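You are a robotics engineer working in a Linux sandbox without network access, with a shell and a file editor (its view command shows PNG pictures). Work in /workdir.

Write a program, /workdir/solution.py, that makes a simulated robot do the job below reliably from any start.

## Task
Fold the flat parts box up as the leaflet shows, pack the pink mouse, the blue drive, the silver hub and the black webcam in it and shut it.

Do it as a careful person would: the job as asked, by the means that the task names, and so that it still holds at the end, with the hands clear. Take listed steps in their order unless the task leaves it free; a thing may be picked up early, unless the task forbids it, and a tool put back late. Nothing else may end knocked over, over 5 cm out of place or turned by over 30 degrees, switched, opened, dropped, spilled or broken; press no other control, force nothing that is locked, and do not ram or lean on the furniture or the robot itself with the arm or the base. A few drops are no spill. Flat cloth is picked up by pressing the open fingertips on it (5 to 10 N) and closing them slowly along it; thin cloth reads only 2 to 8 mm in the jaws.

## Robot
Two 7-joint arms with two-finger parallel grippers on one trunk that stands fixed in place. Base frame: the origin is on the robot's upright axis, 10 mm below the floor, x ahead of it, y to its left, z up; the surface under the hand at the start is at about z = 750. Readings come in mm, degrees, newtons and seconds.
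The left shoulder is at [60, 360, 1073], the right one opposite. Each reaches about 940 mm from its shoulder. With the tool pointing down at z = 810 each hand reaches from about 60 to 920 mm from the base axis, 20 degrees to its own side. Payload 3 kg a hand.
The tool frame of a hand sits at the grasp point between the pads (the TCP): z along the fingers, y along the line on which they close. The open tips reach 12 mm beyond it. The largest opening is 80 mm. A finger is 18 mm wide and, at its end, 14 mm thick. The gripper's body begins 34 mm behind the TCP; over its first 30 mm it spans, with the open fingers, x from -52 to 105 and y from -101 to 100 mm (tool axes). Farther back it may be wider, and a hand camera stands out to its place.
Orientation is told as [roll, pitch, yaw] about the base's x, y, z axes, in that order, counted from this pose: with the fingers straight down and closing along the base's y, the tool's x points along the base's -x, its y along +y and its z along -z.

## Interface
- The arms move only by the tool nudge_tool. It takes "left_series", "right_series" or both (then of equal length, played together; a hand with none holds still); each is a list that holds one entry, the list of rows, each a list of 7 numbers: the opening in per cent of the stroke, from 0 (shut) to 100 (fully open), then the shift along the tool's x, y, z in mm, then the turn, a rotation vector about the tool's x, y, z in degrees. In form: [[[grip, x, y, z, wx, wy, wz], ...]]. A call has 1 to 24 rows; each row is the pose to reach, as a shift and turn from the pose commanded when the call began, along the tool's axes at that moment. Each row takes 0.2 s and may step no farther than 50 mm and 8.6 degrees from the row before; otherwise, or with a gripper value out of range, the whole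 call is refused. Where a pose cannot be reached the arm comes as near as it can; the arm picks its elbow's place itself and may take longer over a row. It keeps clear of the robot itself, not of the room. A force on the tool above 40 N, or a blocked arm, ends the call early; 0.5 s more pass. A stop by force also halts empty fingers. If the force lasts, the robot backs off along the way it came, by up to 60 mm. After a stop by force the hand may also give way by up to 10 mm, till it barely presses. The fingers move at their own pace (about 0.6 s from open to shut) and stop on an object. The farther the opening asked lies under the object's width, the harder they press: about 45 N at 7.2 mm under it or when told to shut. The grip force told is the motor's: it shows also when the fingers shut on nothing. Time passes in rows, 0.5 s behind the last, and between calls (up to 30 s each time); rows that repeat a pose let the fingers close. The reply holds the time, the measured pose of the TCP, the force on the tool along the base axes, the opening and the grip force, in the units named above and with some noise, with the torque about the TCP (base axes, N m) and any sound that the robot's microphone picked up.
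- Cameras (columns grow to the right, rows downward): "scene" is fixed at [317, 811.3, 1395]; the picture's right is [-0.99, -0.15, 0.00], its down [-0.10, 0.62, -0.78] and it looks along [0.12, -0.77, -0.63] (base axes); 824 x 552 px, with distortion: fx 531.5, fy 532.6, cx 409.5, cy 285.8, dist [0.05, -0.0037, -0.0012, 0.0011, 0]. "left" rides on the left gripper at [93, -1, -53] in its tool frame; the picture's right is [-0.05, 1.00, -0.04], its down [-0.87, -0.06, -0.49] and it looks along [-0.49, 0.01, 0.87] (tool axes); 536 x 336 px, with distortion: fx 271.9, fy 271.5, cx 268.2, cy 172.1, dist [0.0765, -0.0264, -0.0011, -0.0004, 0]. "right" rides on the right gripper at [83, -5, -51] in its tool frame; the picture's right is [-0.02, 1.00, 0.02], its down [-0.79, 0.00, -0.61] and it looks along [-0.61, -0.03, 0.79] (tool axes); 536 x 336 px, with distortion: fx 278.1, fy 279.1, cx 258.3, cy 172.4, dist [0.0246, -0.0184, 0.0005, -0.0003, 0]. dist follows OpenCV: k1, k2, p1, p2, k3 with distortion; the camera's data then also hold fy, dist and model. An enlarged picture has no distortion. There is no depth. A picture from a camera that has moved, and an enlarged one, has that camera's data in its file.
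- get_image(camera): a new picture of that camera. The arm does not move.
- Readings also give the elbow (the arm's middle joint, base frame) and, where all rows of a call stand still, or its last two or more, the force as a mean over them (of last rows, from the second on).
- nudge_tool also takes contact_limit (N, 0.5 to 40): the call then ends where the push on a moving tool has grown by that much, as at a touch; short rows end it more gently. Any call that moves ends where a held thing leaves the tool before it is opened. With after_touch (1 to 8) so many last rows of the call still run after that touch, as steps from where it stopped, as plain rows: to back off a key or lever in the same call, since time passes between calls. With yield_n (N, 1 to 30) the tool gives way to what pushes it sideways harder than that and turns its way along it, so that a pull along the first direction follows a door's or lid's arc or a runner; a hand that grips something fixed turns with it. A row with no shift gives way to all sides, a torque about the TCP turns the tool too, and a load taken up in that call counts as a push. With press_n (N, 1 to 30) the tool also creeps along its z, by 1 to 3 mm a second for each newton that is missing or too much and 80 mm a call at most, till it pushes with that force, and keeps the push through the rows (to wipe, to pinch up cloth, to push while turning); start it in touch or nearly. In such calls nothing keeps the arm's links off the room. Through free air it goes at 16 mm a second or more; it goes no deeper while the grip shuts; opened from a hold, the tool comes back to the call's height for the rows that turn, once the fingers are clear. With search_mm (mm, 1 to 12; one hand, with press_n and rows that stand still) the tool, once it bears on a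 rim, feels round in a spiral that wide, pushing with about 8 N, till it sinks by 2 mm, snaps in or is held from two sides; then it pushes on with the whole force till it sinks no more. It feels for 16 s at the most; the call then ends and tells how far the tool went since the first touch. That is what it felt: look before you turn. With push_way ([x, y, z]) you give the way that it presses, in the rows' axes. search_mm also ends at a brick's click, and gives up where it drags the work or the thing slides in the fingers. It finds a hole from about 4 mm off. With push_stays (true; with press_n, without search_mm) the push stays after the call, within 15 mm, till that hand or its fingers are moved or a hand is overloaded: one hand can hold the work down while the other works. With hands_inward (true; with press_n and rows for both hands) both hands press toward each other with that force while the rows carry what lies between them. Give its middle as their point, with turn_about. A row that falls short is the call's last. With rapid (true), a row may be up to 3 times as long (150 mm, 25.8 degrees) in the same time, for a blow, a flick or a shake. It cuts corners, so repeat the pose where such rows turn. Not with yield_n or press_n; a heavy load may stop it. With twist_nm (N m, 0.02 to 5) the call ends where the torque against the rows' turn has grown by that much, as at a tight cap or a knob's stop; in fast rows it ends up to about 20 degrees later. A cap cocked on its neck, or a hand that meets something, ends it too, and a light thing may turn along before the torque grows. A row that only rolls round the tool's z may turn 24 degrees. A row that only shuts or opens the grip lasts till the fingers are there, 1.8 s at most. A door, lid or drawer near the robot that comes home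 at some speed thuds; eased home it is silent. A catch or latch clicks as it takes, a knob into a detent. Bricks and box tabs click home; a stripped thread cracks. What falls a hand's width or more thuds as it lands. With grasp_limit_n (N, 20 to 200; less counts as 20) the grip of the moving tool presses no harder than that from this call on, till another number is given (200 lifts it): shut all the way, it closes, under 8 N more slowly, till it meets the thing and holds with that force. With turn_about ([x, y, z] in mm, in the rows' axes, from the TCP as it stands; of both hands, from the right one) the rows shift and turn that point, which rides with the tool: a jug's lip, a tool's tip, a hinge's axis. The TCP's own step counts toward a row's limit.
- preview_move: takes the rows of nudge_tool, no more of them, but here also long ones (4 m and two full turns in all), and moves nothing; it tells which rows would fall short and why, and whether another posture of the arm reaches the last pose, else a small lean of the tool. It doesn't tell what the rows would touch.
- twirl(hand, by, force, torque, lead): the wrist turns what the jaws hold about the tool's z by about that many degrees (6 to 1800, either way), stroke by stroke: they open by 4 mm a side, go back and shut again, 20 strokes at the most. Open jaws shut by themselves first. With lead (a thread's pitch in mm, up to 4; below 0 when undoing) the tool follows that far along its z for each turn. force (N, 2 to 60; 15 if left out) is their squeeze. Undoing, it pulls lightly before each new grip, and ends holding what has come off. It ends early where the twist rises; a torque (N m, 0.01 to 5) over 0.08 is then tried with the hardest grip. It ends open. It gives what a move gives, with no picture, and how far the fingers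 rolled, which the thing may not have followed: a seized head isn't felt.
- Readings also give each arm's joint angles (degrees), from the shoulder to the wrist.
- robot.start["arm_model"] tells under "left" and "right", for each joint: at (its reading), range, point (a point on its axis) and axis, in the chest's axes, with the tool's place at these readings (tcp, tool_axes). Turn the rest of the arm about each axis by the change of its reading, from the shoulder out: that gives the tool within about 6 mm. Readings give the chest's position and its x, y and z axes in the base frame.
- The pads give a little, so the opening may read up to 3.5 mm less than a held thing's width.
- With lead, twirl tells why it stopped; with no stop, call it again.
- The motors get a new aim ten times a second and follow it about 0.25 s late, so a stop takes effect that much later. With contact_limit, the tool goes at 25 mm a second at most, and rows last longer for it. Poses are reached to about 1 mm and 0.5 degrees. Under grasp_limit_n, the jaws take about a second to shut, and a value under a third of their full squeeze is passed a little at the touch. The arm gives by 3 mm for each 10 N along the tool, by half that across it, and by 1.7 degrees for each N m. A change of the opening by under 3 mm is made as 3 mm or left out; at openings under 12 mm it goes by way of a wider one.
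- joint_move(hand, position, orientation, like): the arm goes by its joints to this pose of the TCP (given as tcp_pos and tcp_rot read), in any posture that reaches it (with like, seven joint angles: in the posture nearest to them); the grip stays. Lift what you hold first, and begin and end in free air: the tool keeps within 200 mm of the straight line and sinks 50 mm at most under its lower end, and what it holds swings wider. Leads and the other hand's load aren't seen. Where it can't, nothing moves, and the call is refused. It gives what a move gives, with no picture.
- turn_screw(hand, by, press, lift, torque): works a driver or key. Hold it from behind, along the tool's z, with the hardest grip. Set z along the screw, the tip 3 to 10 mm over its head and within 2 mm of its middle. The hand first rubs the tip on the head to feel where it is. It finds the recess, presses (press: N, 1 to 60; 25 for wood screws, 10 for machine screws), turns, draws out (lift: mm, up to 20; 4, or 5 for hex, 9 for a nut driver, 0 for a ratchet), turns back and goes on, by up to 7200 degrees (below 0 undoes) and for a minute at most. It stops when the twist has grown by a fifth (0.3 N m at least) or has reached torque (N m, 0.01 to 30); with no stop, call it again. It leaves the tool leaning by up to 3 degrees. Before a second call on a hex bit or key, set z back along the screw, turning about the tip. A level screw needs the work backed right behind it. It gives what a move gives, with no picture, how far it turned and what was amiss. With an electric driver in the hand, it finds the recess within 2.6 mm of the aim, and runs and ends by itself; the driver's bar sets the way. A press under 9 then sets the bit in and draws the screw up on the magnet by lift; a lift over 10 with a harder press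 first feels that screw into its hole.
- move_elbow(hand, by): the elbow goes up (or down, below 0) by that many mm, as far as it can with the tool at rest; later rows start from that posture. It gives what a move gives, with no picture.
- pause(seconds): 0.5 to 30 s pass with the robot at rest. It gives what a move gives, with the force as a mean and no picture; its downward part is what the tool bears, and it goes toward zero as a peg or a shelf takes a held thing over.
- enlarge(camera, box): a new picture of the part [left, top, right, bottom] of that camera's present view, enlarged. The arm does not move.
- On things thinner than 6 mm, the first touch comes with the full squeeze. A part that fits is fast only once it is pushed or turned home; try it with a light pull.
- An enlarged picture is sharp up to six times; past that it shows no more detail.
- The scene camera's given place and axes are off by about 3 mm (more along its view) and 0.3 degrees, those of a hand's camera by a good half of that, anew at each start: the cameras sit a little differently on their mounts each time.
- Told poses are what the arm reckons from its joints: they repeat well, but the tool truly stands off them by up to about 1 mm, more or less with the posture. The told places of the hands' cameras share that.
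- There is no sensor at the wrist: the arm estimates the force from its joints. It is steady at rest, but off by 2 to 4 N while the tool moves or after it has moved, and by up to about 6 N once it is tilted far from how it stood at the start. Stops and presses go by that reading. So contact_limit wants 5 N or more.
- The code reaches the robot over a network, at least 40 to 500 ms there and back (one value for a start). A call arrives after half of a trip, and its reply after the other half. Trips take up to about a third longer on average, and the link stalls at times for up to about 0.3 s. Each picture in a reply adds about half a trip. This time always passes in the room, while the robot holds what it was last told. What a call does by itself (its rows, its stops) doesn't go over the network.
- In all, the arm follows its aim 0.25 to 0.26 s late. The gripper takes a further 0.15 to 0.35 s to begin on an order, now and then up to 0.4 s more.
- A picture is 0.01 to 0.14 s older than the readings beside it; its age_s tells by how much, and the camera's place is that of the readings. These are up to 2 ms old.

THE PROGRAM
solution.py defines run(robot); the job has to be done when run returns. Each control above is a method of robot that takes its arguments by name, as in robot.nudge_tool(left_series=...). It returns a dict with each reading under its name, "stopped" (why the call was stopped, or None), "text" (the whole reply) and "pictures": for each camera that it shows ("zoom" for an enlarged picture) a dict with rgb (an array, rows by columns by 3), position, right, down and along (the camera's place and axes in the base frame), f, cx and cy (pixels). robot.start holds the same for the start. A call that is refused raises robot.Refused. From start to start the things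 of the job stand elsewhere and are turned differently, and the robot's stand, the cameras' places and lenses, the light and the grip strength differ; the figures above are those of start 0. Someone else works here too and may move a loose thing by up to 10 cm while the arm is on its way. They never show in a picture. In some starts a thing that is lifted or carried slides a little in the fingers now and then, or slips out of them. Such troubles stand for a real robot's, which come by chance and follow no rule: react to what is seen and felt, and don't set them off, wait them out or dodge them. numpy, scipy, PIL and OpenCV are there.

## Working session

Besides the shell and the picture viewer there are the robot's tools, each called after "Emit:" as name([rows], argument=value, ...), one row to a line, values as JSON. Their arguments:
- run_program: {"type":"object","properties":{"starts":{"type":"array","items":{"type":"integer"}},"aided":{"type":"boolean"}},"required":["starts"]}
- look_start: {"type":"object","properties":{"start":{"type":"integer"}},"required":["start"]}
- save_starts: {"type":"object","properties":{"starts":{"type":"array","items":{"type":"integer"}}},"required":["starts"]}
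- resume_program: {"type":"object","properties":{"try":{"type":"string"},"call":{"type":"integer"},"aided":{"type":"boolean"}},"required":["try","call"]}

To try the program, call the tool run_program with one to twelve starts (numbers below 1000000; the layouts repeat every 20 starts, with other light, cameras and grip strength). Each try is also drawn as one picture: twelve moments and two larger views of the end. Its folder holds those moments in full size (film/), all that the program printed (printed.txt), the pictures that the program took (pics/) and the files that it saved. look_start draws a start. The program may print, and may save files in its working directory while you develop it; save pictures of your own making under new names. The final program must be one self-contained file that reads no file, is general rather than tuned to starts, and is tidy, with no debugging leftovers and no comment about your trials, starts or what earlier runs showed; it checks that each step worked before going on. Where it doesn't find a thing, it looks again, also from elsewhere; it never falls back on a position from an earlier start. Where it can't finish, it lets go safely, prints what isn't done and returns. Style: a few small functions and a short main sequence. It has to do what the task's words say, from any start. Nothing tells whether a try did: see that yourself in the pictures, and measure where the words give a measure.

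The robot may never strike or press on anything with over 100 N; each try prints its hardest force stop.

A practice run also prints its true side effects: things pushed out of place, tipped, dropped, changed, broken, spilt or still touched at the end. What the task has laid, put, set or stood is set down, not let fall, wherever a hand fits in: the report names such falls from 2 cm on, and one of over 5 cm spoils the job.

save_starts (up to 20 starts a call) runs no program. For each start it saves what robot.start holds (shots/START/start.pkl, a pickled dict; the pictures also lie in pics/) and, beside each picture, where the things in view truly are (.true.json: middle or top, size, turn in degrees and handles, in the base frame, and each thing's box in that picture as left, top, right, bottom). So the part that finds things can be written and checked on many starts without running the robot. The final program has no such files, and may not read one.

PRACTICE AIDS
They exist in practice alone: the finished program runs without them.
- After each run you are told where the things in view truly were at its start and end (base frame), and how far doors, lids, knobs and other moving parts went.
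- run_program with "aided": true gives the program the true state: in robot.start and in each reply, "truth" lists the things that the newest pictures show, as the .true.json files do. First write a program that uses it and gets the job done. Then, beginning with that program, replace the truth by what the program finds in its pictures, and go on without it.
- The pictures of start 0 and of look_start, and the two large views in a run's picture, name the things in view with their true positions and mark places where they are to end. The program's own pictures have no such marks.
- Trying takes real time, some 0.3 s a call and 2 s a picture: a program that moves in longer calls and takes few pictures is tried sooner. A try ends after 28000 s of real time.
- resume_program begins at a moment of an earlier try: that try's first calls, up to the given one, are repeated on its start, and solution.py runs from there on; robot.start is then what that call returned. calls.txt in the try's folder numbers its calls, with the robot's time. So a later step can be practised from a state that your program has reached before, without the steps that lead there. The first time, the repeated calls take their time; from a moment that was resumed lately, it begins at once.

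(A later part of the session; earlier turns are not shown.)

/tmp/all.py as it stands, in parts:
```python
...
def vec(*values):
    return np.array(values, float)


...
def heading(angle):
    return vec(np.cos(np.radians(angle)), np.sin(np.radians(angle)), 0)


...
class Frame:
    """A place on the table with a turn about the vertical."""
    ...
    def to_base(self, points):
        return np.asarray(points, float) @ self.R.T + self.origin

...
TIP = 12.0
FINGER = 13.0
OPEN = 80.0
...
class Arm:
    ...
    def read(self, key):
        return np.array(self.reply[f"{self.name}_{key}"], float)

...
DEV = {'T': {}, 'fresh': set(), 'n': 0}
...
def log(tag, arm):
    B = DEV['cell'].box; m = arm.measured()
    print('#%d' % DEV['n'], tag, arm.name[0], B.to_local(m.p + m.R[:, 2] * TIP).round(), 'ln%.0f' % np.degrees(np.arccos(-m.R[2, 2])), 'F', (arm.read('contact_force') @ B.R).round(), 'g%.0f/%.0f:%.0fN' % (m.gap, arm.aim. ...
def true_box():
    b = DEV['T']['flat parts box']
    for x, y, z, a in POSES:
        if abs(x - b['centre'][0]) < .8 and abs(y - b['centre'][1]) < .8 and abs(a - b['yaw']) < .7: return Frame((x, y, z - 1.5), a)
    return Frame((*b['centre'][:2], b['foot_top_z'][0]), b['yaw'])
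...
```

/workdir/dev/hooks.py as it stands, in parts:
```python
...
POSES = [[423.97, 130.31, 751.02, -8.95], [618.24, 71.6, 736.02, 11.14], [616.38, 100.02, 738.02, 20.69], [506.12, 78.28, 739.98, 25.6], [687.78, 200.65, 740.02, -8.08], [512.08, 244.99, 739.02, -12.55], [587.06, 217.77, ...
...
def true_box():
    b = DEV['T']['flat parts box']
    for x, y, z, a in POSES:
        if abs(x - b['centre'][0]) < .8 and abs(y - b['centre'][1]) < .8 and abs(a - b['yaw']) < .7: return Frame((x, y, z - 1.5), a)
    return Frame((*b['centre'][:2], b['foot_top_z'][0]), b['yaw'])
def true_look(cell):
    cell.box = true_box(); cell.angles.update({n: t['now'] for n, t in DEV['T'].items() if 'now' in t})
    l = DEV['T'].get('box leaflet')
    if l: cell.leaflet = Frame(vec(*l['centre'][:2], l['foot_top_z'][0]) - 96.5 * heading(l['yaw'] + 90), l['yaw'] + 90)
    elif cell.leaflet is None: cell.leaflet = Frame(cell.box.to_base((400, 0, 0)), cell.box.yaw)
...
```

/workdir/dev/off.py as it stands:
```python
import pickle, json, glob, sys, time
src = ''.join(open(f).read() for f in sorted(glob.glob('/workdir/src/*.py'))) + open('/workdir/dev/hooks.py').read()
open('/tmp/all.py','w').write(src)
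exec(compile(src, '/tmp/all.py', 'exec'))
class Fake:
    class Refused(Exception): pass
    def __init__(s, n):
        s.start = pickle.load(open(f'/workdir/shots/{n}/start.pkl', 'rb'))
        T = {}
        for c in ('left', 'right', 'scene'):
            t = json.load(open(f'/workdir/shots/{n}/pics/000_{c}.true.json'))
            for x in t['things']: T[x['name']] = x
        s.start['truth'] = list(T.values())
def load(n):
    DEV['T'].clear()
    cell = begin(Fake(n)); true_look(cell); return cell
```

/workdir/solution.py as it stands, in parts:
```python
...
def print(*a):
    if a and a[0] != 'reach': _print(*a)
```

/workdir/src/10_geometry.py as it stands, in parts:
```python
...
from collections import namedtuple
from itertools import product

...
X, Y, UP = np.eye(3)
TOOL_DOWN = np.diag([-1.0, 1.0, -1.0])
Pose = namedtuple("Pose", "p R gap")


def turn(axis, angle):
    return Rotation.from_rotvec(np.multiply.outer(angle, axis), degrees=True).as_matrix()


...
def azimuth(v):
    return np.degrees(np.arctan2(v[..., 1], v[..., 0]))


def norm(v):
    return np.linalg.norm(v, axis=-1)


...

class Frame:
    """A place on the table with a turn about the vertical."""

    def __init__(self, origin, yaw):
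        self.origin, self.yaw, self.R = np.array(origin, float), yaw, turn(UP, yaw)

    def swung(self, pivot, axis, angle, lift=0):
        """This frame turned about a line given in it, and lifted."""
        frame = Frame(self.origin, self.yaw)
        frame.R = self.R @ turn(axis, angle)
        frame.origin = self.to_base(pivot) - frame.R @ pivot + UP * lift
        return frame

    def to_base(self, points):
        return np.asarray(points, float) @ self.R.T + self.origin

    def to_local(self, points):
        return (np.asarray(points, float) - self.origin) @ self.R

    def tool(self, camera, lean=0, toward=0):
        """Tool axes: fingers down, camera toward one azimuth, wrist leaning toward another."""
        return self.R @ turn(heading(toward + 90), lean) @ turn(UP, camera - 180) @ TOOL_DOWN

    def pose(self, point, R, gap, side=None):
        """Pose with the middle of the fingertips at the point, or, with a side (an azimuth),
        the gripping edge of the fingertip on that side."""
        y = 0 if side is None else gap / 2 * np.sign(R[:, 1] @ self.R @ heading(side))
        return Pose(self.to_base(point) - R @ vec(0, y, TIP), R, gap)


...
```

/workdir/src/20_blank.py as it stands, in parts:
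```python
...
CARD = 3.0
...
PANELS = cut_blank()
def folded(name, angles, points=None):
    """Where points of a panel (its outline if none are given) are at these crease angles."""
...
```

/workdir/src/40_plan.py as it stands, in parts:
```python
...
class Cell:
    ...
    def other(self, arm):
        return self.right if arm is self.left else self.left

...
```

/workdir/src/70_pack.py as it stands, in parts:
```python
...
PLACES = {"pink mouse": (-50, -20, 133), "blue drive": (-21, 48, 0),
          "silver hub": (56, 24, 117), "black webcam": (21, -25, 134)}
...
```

View /workdir/pics/m.png

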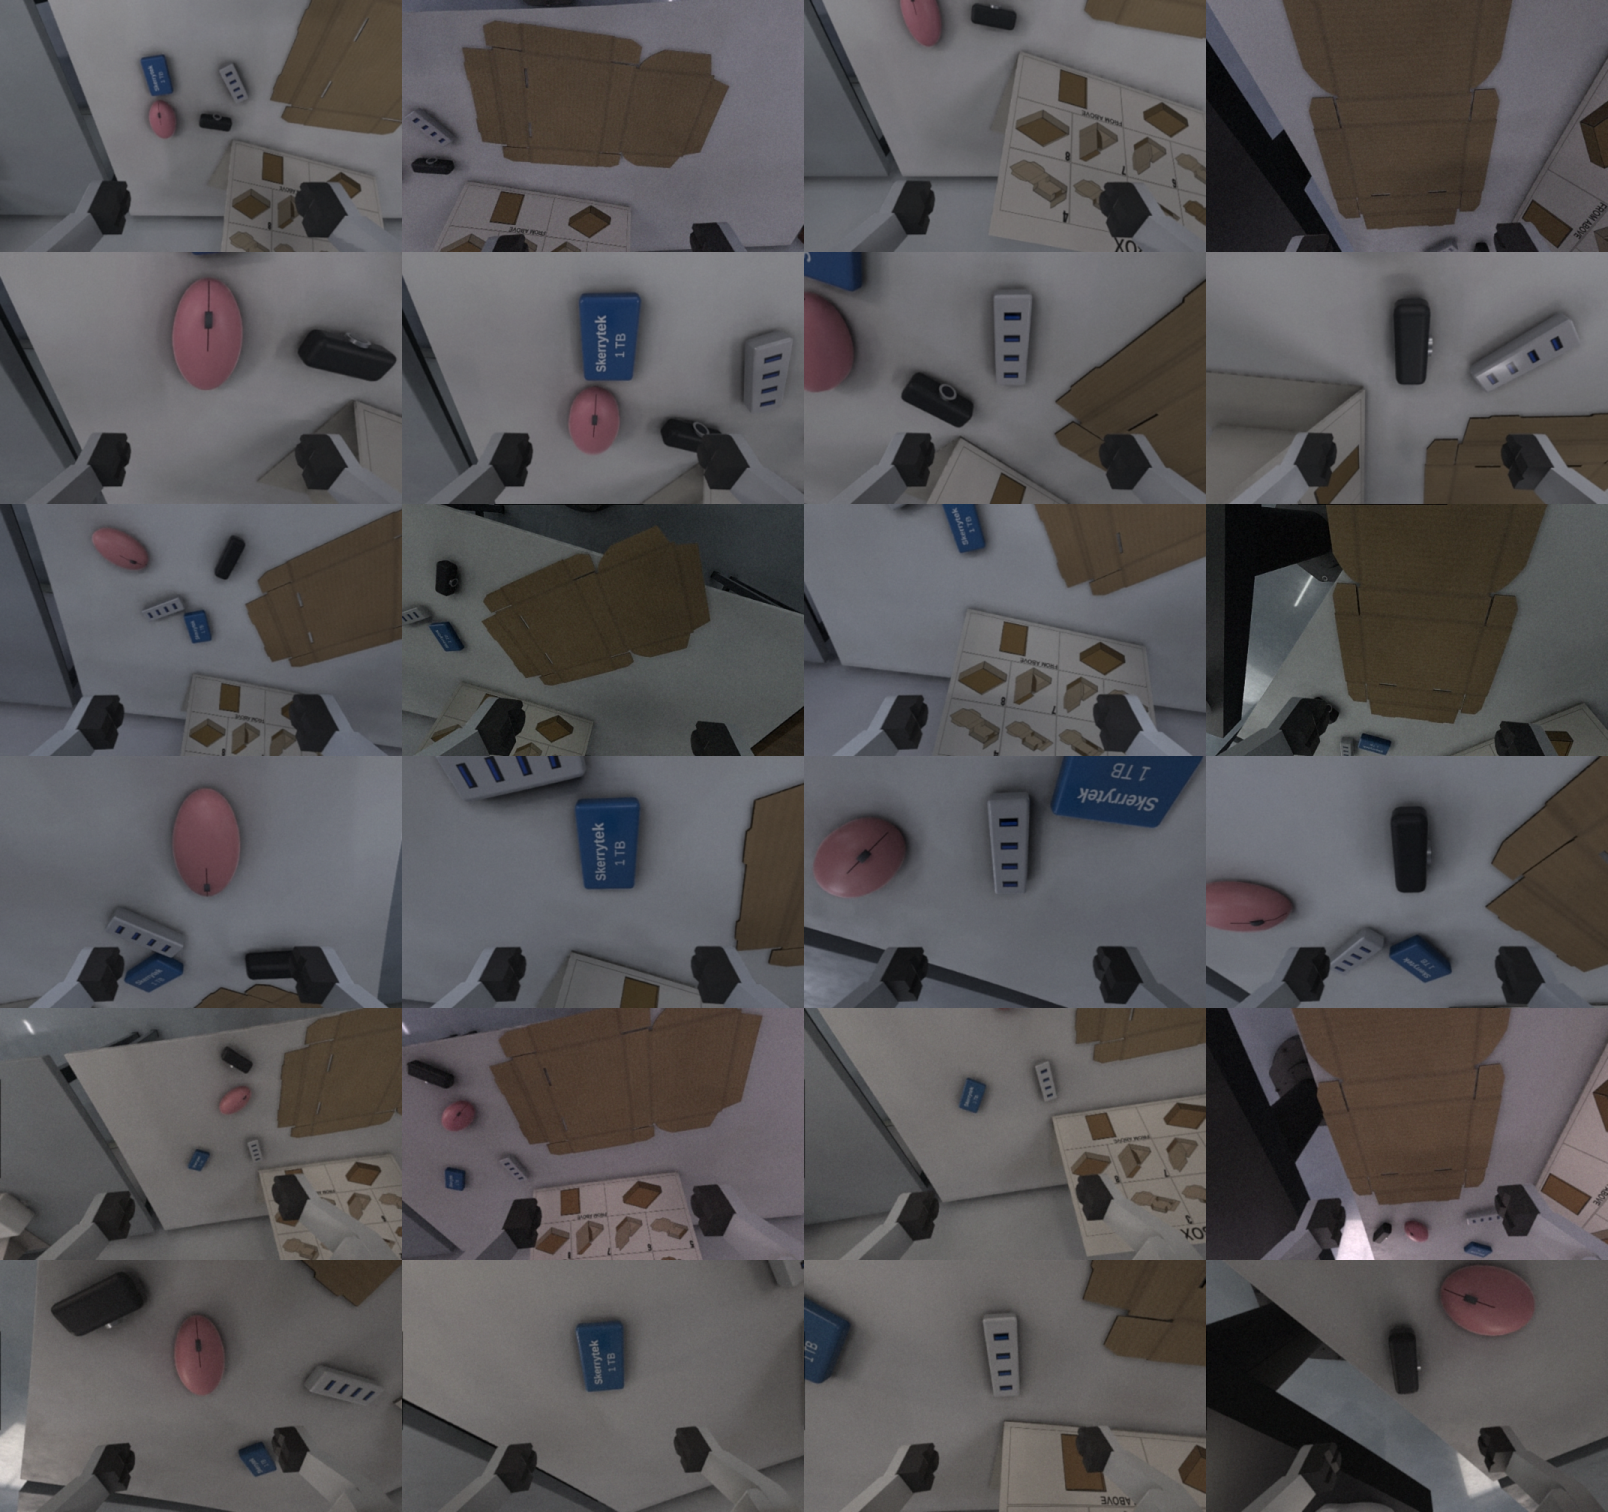

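```bash
cd /workdir && cat > /tmp/col.py <<'E'
exec(open('/workdir/dev/off.py').read())
np.set_printoptions(precision=2)
def proj(c,P):
    d=np.atleast_2d(P)-c['position']; z=d@c['along']
    return np.stack([c['cx']+c['f']*(d@c['right'])/z,c['cy']+c['fy']*(d@c['down'])/z],1)
def col(c,P):
    im=cv2.GaussianBlur(c['rgb'].astype(np.float32),(0,0),1.2); uv=proj(c,P).round().astype(int)
    ok=(uv[:,0]>3)&(uv[:,0]<532)&(uv[:,1]>3)&(uv[:,1]<230)
    return np.median(im[uv[ok,1],uv[ok,0]],0) if ok.any() else np.full(3,np.nan)
import warnings; warnings.simplefilter('ignore')
for n in range(10):
    d,T=pickle.load(open(f'/workdir/runs/092_start{n}/data.pkl','rb')); DEV['T']=T; box=true_box()
    for cam in ('left','right'):
        tabs=[];out={}
        for tag,a,c,_ in d:
            if a!=cam: continue
            t=col(c,box.to_base([(165,y,0) for y in range(-100,300,40)]+[(x,-195,0) for x in range(-80,120,20)])); tabs.append(t)
            out.setdefault('card',[]).append(np.log(col(c,box.to_base([(x,y,3) for x in (-60,0,60) for y in (-150,-100,0,60,200)]))/t))
            for k in PLACES:
                if k!='silver hub': out.setdefault(k,[]).append(np.log(col(c,vec(*T[k]['centre'])+[(dx,dy,8) for dx in (-8,0,8) for dy in (-8,0,8)])/t))
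        tabs=np.array(tabs); f=lambda v:'%5.2f %5.2f %5.2f'%(v[1],v[0]-v[1],v[1]-v[2])
        print(n,cam[0],np.nanmedian(tabs,0).round(),'sd %.3f'%np.nanstd(np.log(tabs[:,0]/tabs[:,2])),'lum %.0f-%.0f'%(np.nanmin(tabs[:,1]),np.nanmax(tabs[:,1])),' | '.join(k[:4]+f(np.nanmedian(v,0)) for k,v in out.items()))
E
python /tmp/col.py
```

```text
0 l [107. 104. 111.] sd 0.013 lum 84-119 card-0.53  0.15  0.28 | pink  nan   nan   nan | blue  nan   nan   nan | blac-1.54  0.00 -0.07
0 r [109. 109. 112.] sd 0.004 lum 104-129 card-0.55  0.15  0.25 | pink-0.56  0.43 -0.11 | blue-0.47 -0.27 -0.31 | blac-1.53 -0.06 -0.06
1 l [82. 80. 77.] sd 0.008 lum 65-87 card-0.44  0.21  0.24 | pink-0.38  0.41 -0.08 | blue-0.38 -0.31 -0.25 | blac  nan   nan   nan
1 r [84. 77. 77.] sd 0.007 lum 66-89 card-0.43  0.25  0.29 | pink-0.31  0.48 -0.10 | blue-0.39 -0.35 -0.30 | blac-1.16 -0.01 -0.03
2 l [111. 113. 117.] sd 0.005 lum 99-121 card-0.54  0.22  0.28 | pink-0.50  0.50 -0.11 | blue-0.48 -0.21 -0.27 | blac  nan   nan   nan
2 r [101. 109. 112.] sd 0.006 lum 99-114 card-0.58  0.22  0.26 | pink-0.49  0.48 -0.14 | blue-0.69 -0.35 -0.29 | blac-1.56 -0.02 -0.10
3 l [90. 93. 92.] sd 0.007 lum 89-99 card-0.58  0.21  0.32 | pink  nan   nan   nan | blue-0.69 -0.39 -0.33 | blac-1.84  0.00 -0.09
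3 r [108. 110. 119.] sd 0.004 lum 99-118 card-0.57  0.20  0.30 | pink-0.46  0.43 -0.03 | blue-0.69 -0.35 -0.32 | blac-1.68 -0.04 -0.06
4 l [102. 100.  94.] sd 0.004 lum 93-114 card-0.35  0.17  0.30 | pink-0.23  0.51 -0.14 | blue-0.31 -0.25 -0.26 | blac-1.31 -0.05 -0.06
4 r [95. 91. 87.] sd 0.009 lum 65-102 card-0.43  0.19  0.27 | pink-0.44  0.50 -0.18 | blue-0.54 -0.34 -0.30 | blac-1.19 -0.03 -0.02
5 l [110. 115. 102.] sd 0.011 lum 106-118 card-0.29  0.17  0.23 | pink  nan   nan   nan | blue-0.42 -0.30 -0.27 | blac-1.18 -0.00 -0.04
5 r [103. 105. 109.] sd 0.006 lum 99-108 card-0.28  0.17  0.24 | pink-0.33  0.45 -0.14 | blue-0.42 -0.30 -0.24 | blac-1.13 -0.04 -0.05
6 l [84. 86. 88.] sd 0.006 lum 80-88 card-0.36  0.17  0.22 | pink  nan   nan   nan | blue-0.41 -0.29 -0.21 | blac  nan   nan   nan
6 r [86. 83. 91.] sd 0.003 lum 75-88 card-0.39  0.18  0.22 | pink-0.42  0.46 -0.16 | blue-0.43 -0.31 -0.20 | blac-1.49 -0.04 -0.05
7 l [103.  95. 102.] sd 0.007 lum 93-107 card-0.46  0.18  0.27 | pink-0.62  0.43 -0.10 | blue-0.75 -0.47 -0.35 | blac-1.09  0.01 -0.04
7 r [99. 95. 93.] sd 0.006 lum 86-108 card-0.47  0.15  0.24 | pink-0.43  0.40 -0.07 | blue-0.57 -0.26 -0.28 | blac-1.15 -0.01 -0.04
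8 l [119. 117. 122.] sd 0.006 lum 107-126 card-0.30  0.16  0.27 | pink-0.24  0.38 -0.07 | blue  nan   nan   nan | blac  nan   nan   nan
8 r [113. 115. 116.] sd 0.007 lum 108-122 card-0.32  0.19  0.29 | pink-0.25  0.51 -0.16 | blue-0.27 -0.32 -0.24 | blac-1.14 -0.07 -0.03
9 l [111. 108. 113.] sd 0.003 lum 99-114 card-0.56  0.17  0.29 | pink-0.51  0.46 -0.07 | blue-0.80 -0.43 -0.49 | blac-1.26 -0.00 -0.07
9 r [119. 118. 111.] sd 0.004 lum 103-130 card-0.55  0.17  0.22 | pink-0.48  0.40 -0.12 | blue-0.61 -0.31 -0.31 | blac-1.29 -0.02 -0.05
```

```bash
cd /workdir && cat > /tmp/lf.py <<'E'
exec(open('/tmp/col.py').read().split('import warnings')[0])
ims=[]
for n in range(10):
    d,T=pickle.load(open(f'/workdir/runs/092_start{n}/data.pkl','rb')); l=T.get('box leaflet')
    if not l: print(n,'no leaflet'); continue
    F=Frame(vec(*l['centre'][:2], l['foot_top_z'][0]) - 96.5 * heading(l['yaw'] + 90), l['yaw'] + 90); print(n,F.origin,F.yaw,l['size'])
    s,y=np.mgrid[360:-30:-2,240:-240:-2]; P=F.to_base(np.stack([s*np.cos(np.radians(54)),y,s*np.sin(np.radians(54))],-1).reshape(-1,3))
    for k in (1,2):
        c=d[k][2]; uv=proj(c,P).reshape(*s.shape,2).astype(np.float32); im=cv2.remap(c['rgb'],uv,None,cv2.INTER_LINEAR)
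        f=cv2.GaussianBlur(im.astype(np.float32),(0,0),1.5)+8; rb=np.log(f[...,0]/f[...,2])
        ims.append(np.vstack([np.clip(im[...,::-1]*1.6,0,255),np.repeat(np.clip(100+rb*300,0,255)[...,None],3,2)]).astype(np.uint8))
ims=ims[:14]
cv2.imwrite('/workdir/pics/m.png',np.vstack([np.hstack(ims[i:i+7]) for i in (0,7)]))
E
python /tmp/lf.py
```

```text
0 [662.22  70.82 750.  ] -18.0 [420.0, 193.0, 265.0]
1 [787.56 144.37 735.  ] -2.0 [420.0, 193.0, 265.0]
2 [836.87 122.41 737.  ] -5.0 [420.0, 193.0, 265.0]
3 [767.24 -43.4  738.  ] -16.0 [420.0, 193.0, 265.0]
4 [905.17 248.71 739.  ] -23.0 [420.0, 193.0, 265.0]
5 no leaflet
6 [793.79  57.98 746.  ] -15.0 [420.0, 193.0, 265.0]
7 [698.74 177.27 731.  ] 4.0 [420.0, 193.0, 265.0]
8 [722.74  82.73 738.  ] -4.0 [420.0, 193.0, 265.0]
9 [679.44 149.57 731.  ] 8.0 [420.0, 193.0, 265.0]
```

View /workdir/pics/m.png

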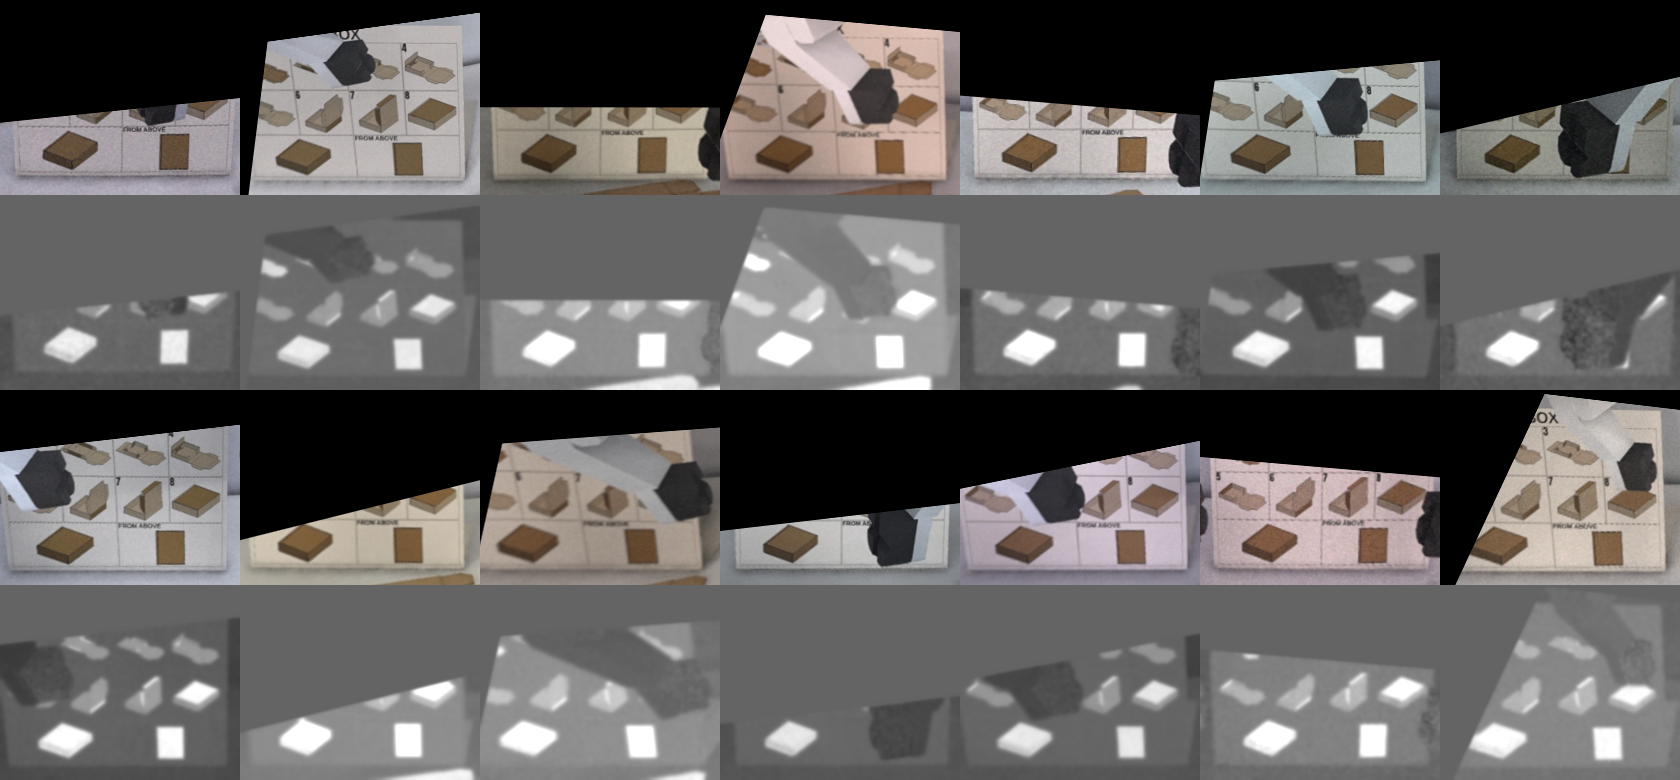

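```bash
cd /workdir && mkdir -p old && cp -r src old/src_091 && cp dev/hooks.py old/hooks_091.py && python - <<'E'
s=open('src/10_geometry.py').read()
a=s.index('class Frame:')
s=s[:a]+'''def tool(camera, lean=0, toward=0):
    """Tool axes: fingers down, camera toward one azimuth, wrist leaning toward another."""
    return turn(heading(toward + 90), lean) @ turn(UP, camera - 180) @ TOOL_DOWN


def tips(point, R, gap, side=None):
    """The pose with the middle of the fingertips at the point or, given a side (an azimuth),
    the gripping edge of the fingertip on that side."""
    y = 0 if side is None else gap / 2 * np.sign(R[:, 1] @ heading(side))
    return Pose(point - R @ vec(0, y, TIP), R, gap)


def tip_of(pose):
    return pose.p + TIP * pose.R[:, 2]


def shifted(pose, by):
    return pose._replace(p=pose.p + by)


class Frame:
    """A place with its axes."""

    def __init__(self, origin, yaw=0.0, R=None):
        self.origin, self.R = np.array(origin, float), turn(UP, yaw) if R is None else R
        self.yaw = azimuth(self.R[:, 0])

    def to_base(self, points):
        return np.asarray(points, float) @ self.R.T + self.origin

    def to_local(self, points):
        return (np.asarray(points, float) - self.origin) @ self.R

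    def place(self, pose):
        return Pose(self.to_base(pose.p), self.R @ pose.R, pose.gap)

    def relative(self, pose):
        return Pose(self.to_local(pose.p), self.R.T @ pose.R, pose.gap)

    def moved(self, x, y, yaw, z=0.0):
        return Frame(self.origin + (x, y, z), self.yaw + yaw)

    def distance(self, other, radius):
        """How far a point that far from the origin lies from its place in the other frame."""
        return norm(other.origin - self.origin) + radius * norm(other.R[:, 0] - self.R[:, 0])


'''
s=s.replace('TOOL_DOWN = np.diag([-1.0, 1.0, -1.0])\n','TOOL_DOWN = np.diag([-1.0, 1.0, -1.0])\nTIP, FINGER, OPEN = 12.0, 13.0, 80.0  # tips beyond the TCP, their thickness, widest opening\n')
open('src/10_geometry.py','w').write(s)
E
cat > src/45_sight.py <<'E'
# ---------------------------------------------------------------- pictures

CARD_BROWN = 0.22


class View:
    """A picture of a hand's camera, without distortion, and where it was taken from."""

    def __init__(self, arm):
        picture = arm.robot.get_image(camera=arm.name)["pictures"][arm.name]
        self.arm, self.hand = arm, arm.frame.place(arm.measured())
        self.K = vec((picture["f"], 0, picture["cx"]),
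                     (0, picture.get("fy", picture["f"]), picture["cy"]), (0, 0, 1))
        self.told = Frame(picture["position"],
                          R=vec(picture["right"], picture["down"], picture["along"]).T)
        self.mount(arm.mount)
        rgb, dist = np.float32(picture["rgb"]), np.float32(picture.get("dist", np.zeros(5)))
        self.colour = np.log(cv2.undistort(cv2.GaussianBlur(rgb, (0, 0), 1), self.K, dist) + 6)
        self.seen = np.uint8(cv2.undistort(np.ones(rgb.shape[:2]), self.K, dist) > 0.99)
        for sign in (-1, 1):
            finger = [(x, sign * (self.hand.gap / 2 + y), z) for x in (-14, 14)
                      for y, z in ((-4, 16), (18, 16), (31, -30), (-4, -30))]
            pixels = self.project(self.hand.p + finger @ self.hand.R.T)
            cv2.fillConvexPoly(self.seen, cv2.convexHull(np.int32(pixels)), 0)
        self.pixels = np.moveaxis(np.indices(self.seen.shape)[::-1], 0, -1)

    def mount(self, error):
        """Correct the camera's told place by a shift and a turn along its own axes."""
        self.camera = Frame(self.told.to_base(error[:3]), R=self.told.R @ turn(error[3:6], 1))

    def project(self, points):
        rays = self.camera.to_local(points) @ self.K.T
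        return rays[..., :2] / np.maximum(rays[..., 2:], 1)

    def on_level(self, pixels, z):
        """Where the rays of these pixels meet the level z."""
        rays = np.insert(pixels, 2, 1, -1) @ np.linalg.inv(self.K).T @ self.camera.R.T
        eye = self.camera.origin
        return eye + rays * (z - eye[2]) / np.minimum(rays[..., 2:], -0.01)

    def sample(self, layer, points, outside=0):
        rows_columns = np.moveaxis(self.project(points), -1, 0)[::-1]
        return ndimage.map_coordinates(layer, rows_columns, float, order=1, cval=outside)

    @cached_property
    def tint(self):
        """Brightness, red over green and green over blue, as logarithms against the table."""
        red, green, blue = np.moveaxis(self.colour - self.arm.white, -1, 0)
        return green, red - green, green - blue

    @cached_property
    def card(self):
        """1 where the picture shows card, -1 where it shows something else, 0 where nothing."""
        _, reddish, yellowish = self.tint
        brown = reddish + yellowish - 2 * np.maximum(reddish - yellowish - 0.1, 0)
        return np.where(cv2.medianBlur(np.float32(brown), 5) > CARD_BROWN, 1, -1) * self.seen

    @cached_property
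    def off_card(self):
        """The signed distance in pixels from the edge of the card."""
        outside, inside = (ndimage.distance_transform_edt(part) for part in (self.card < 1, self.card > -1))
        return cv2.GaussianBlur(outside - inside + self.card / 2, (0, 0), 1)


def covered(eye, outlines, points):
    """Which points lie, seen from the eye, within one of the convex outlines."""
    within = np.zeros(len(points), bool)
    for rays in (corners - eye for corners in outlines):
        walls = np.cross(rays, np.roll(rays, -1, 0))
        within |= ((points - eye) @ walls.T * (walls @ rays.mean(0)) > 0).all(1)
    return within


def silhouette(eye, outlines, spacing):
    """Points on the silhouette of the outlines, and the ways outward from them."""
    points, ways = [], []
    for corners in outlines:
        for a, b in zip(corners, np.roll(corners, -1, 0)):
            count = int(norm(b - a) / spacing) + 1
            way = np.cross(np.cross(b - a, a - corners.mean(0)), b - a)
            points += [a + (b - a) * (k + 0.5) / count for k in range(count)]
            ways += [way / norm(way)] * count
    points, ways = np.array(points), np.array(ways)
    free = ~(covered(eye, outlines, points + 0.2 * ways) | covered(eye, outlines, points + 6 * ways))
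    return points[free], ways[free]


def search(views, outlines, frame, reach, swing):
    """The place within that reach and swing where the outlines best match the card in view."""
    rims = [silhouette(frame.to_local(view.camera.origin), outlines, 25) for view in views]
    while reach > 4:
        steps, band = np.linspace(-reach, reach, 31 if reach > 40 else 9), np.clip(reach / 2, 4, 14)
        shifts = vec(*product(steps, steps, [0]))
        yaws = np.linspace(-swing, swing, max(7, int(swing / 6) * 2 + 1))
        scores = -np.add.outer(np.abs(yaws) * 3, norm(shifts)) / 1000
        for (k, yaw), (view, (points, ways)) in product(enumerate(yaws), zip(views, rims)):
            inner, outer = (view.sample(view.card, frame.moved(0, 0, yaw).to_base(points + by * ways)
                                        + shifts[:, None]) for by in (-band, band))
            scores[k] += (np.maximum(inner, 0) * np.maximum(-outer, 0) + np.minimum(inner, 0) / 2).sum(1)
        k, n = np.unravel_index(scores.argmax(), scores.shape)
        frame = frame.moved(*shifts[n, :2], yaws[k])
        reach, swing = 1.3 * (steps[1] - steps[0]), 1.3 * (yaws[1] - yaws[0])
    return frame


def misfit(view, outlines, frame):
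    """A function that tells, for a frame near the given one, by how many pixels the points of
    the silhouette miss the card's edge."""
    points, _ = silhouette(frame.to_local(view.camera.origin), outlines, 5)
    well_seen = cv2.erode(view.seen, np.ones((13, 13)), borderValue=0)
    points = points[view.sample(well_seen, frame.to_base(points)) > 0.5]
    return lambda near: view.sample(view.off_card, near.to_base(points), 9) - view.arm.mount[6]


def fit(views, outlines, frame):
    """The frame nearby that fits best, and the share of the silhouette that then fits."""
    misses = [misfit(view, outlines, frame) for view in views]
    result = least_squares(
        lambda x: np.concatenate([x / (8, 8, 3), *[miss(frame.moved(*x)) for miss in misses]]),
        np.zeros(3), loss="cauchy")
    return frame.moved(*result.x), np.sum(np.abs(result.fun[3:]) < 2.5) / max(len(result.fun), 60)


E
sed -i 's/^from itertools import product/from functools import cached_property\nfrom itertools import product/' src/10_geometry.py
cat >> src/20_blank.py <<'E'
def faces(angles, names=PANELS):
    """The outlines of both faces of these panels."""
    return [folded(name, angles, [(*corner, z) for corner in PANELS[name].outline])
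            for name in names for z in (0, CARD)]


E
cat > dev/vis.py <<'E'
import pickle, glob, time, sys
src=''.join(open(f).read() for f in sorted(glob.glob('/workdir/src/*.py')) if f.split('/')[-1][:2] in ('10','20','45','46'))
open('/tmp/vis_all.py','w').write(src); exec(compile(src,'/tmp/vis_all.py','exec'))
exec([l for l in open('/workdir/dev/hooks.py') if l.startswith('POSES')][0])
np.set_printoptions(precision=1, suppress=True, linewidth=200)
class FArm:
    def __init__(s,name): s.name=name; s.robot=s; s.frame=Frame((0,0,0)); s.mount=np.zeros(7); s.white=None
    def get_image(s,camera): return {'pictures':{camera:s.pic}}
    def measured(s): return Pose(*s.pose)
def views_of(d):
    arms={n:FArm(n) for n in ('left','right')}; out=[]
    for tag,a,pic,pose,*more in d:
        arm=arms[a]; arm.pic,arm.pose=pic,pose; v=View(arm); v.tag=tag; v.rgb=cv2.undistort(pic['rgb'],v.K,np.float32(pic['dist'])); v.more=more; out.append(v)
        if arm.white is None:
            c=v.colour; P=v.on_level(v.pixels,745.); ok=(v.seen>0)&(np.abs(P[...,0]-650)<220)&(np.abs(P[...,1])<450)&(np.ptp(c,axis=2)<0.2)&(c[...,1]>4)
            arm.white=np.median(c[ok],0)
    return out
def show(items,cols=3,name='m'):
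    ims=[]
    for v,pts in items:
        im=np.clip(v.rgb[...,::-1]*1.5,0,255).astype(np.uint8).copy(); im[v.seen==0]//=2
        im[np.abs(v.off_card)<0.5]=(255,255,0)
        for u in v.project(pts):
            if np.abs(u).max()<2000: cv2.circle(im,tuple(np.int32(np.round(u))),1,(0,0,255),-1)
        ims.append(im)
    while len(ims)%cols: ims.append(ims[0]*0)
    cv2.imwrite(f'/workdir/pics/{name}.png',np.vstack([np.hstack(ims[i:i+cols]) for i in range(0,len(ims),cols)]))
E
cat > /tmp/t1.py <<'E'
exec(open('/workdir/dev/vis.py').read())
c,s_=np.cos(np.radians(54)),np.sin(np.radians(54))
DRAW=[vec(*[(s*c,y,s*s_) for y,s in o]) for o in ([(158,54),(96,90),(46,54),(116,20)],[(-74,86),(-132,86),(-132,18),(-74,18)],[(-110,140),(-160,170),(-194,144),(-144,116)])]
for n in range(10):
    d,T=pickle.load(open(f'/workdir/runs/092_start{n}/data.pkl','rb')); V=views_of(d); x,y,z,a=POSES[n]; true=Frame((x,y,z-1.5),a)
    t=time.time(); f=search(V[:2],faces({}),Frame((540,150,742)),230,90); f,q=fit(V[:2],faces({}),f); t=time.time()-t
    print(n,'box',f.origin-true.origin,'%.1f q%.2f %.1fs'%(f.yaw-a,q,t),end=' ')
    l=T.get('box leaflet'); t=time.time()
    g=search(V[:3],DRAW,Frame((780,100,z-1.5)),260,40); g,q=fit(V[:3],DRAW,g)
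    if l:
        F=Frame(vec(*l['centre'][:2], l['foot_top_z'][0]) - 96.5 * heading(l['yaw'] + 90), l['yaw'] + 90); print('leaf',F.to_local(g.origin),'%.1f q%.2f %.1fs'%(g.yaw-F.yaw,q,time.time()-t))
    else: print(g.origin,g.yaw,q)
    for v in V:
        if v.tag=='blank':
            f,q=fit([v],faces({}),search([v],faces({}),true.moved(7,-9,2),24,8)); print('   ',v.arm.name[0],(f.origin-true.origin)[:2],'%.1f q%.2f'%(f.yaw-a,q),end='')
    print()
E
python /tmp/t1.py
```

```text
0 box [ 4.8  2.  -7.5] -0.2 q0.85 0.8s leaf [-4.1  5.3 -0.5] -0.2 q0.64 0.3s
    l [-2.7 -2.7] -0.1 q0.98    l [ 2.7 -2.2] -0.0 q0.94    l [2.9 2.7] -0.1 q0.99    l [-2.1  3.6] -0.1 q0.94    r [ 0.1 -0.9] -0.2 q0.98    r [-0.9 -0.2] 0.2 q0.94    r [ 1.1 -0.1] -0.1 q0.95
1 box [-4.7 -2.   7.5] 0.3 q0.85 0.8s leaf [-3.8  1.5 -0.5] -0.9 q0.77 0.3s
    l [0.4 3. ] 0.1 q0.98    l [-2.7  0.7] 0.1 q0.93    l [3.5 1.1] 0.1 q0.94    r [ 1.4 -0.8] -0.2 q0.97    r [-1.1 -1.5] -0.1 q0.97    r [1.7 1.1] -0.2 q0.97
2 box [-4.6 -3.2  5.5] -0.6 q0.86 0.8s leaf [-5.2  1.5 -0.5] -1.6 q0.75 0.3s
    l [0.1 0.9] -0.1 q0.98    l [-0.4  0. ] -0.1 q0.94    l [1.3 1. ] -0.1 q0.96    r [ 4.4 -5.9] -0.5 q0.97    r [-4.3 -3.2] -0.3 q0.91    r [4.7 3.6] -0.4 q0.92
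3 box [-5.1 -1.8  3.5] -0.1 q0.99 0.9s leaf [-6.1  2.3  0.5] -0.7 q0.73 0.3s
    l [-3.3  0.7] -0.4 q0.93    l [-3.4 -2.1] -0.3 q0.89    l [0.6 4.8] -0.3 q0.85    r [ 0.4 -1.4] -0.1 q0.97    r [-2.4 -2.4] 0.1 q0.93    r [0.7 0.6] -0.0 q0.92
4 box [-1.6  1.7  3.5] 0.1 q0.99 0.8s leaf [-4.1  6.5 -0.5] -0.3 q0.87 0.3s
    l [1.8 0.9] -0.0 q0.98    l [0.2 2.8] 0.1 q0.97    l [-1.7  0.8] -0.0 q0.97    l [ 0.2 -1.7] -0.0 q0.97    r [-1.3 -0. ] 0.0 q0.98    r [-0.1  1.6] -0.1 q0.97
5 box [-1.8 -3.7  4.5] 0.2 q0.77 0.8s [832.3  14.4 737.5] -7.827804395915433 0.7704280155642024
    l [-3.9  3.4] -0.5 q0.83    l [-5.8 -1.3] -0.4 q0.84    l [-1.3 -4.1] -0.4 q0.82    l [2.3 0.3] 0.5 q0.92    r [2.7 0.2] -0.0 q0.98
6 box [ 1.9 -2.2 -3.5] -0.2 q0.99 0.8s leaf [-3.5 -0.4 -0.5] -0.6 q0.78 0.2s
    l [-0.4  2.2] 0.1 q0.92    l [ 0.6 -2.8] 0.0 q0.95    l [ 0.5 -3.2] -0.6 q0.85    l [-0.6  1.3] -0.1 q0.91    r [ 3.5 -4.5] -0.3 q0.93    r [-0.8 -3.5] 0.0 q0.98    r [ 4.6 -0. ] -0.2 q0.97
7 box [-11.   -8.2  10.5] -0.0 q0.66 0.8s leaf [-6.3  0.8  0.5] -0.6 q0.82 0.3s
    l [-1.   2.8] -0.1 q0.98    l [-1.6 -1.9] -0.0 q0.98    l [ 2.1 -3. ] -0.1 q0.99    l [3.2 1.2] -0.1 q0.98    r [-0.4 -2.3] 0.1 q0.82    r [ 0.  -2.8] 0.0 q0.98    r [-0.1 -0.1] -0.1 q0.98
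8 box [-1.3 -2.9  3.5] 0.1 q0.97 0.8s leaf [-5.8  3.1  0.5] -0.4 q0.69 0.3s
    l [-0.1  2. ] 0.1 q0.98    l [-2.1 -4.3] -0.1 q0.95    l [ 4.5 -3.5] 0.1 q0.99    l [5.7 0.3] 0.1 q0.88    r [-0.3 -0.7] -0.2 q0.98    r [-0.   1.7] -0.1 q0.96    r [ 0.8 -0.3] -0.1 q0.98
9 box [-14.4  -0.7  10.5] -0.0 q0.62 0.8s leaf [-6.7  1.4  0.5] -0.4 q0.78 0.2s
    l [-2.1  2. ] 0.1 q0.98    l [-3.7 -1.7] 0.0 q0.98    l [3.4 0.9] -0.2 q0.95    r [ 1.9 -2.2] -0.7 q0.73    r [-0.4  0.1] -0.3 q0.89
```

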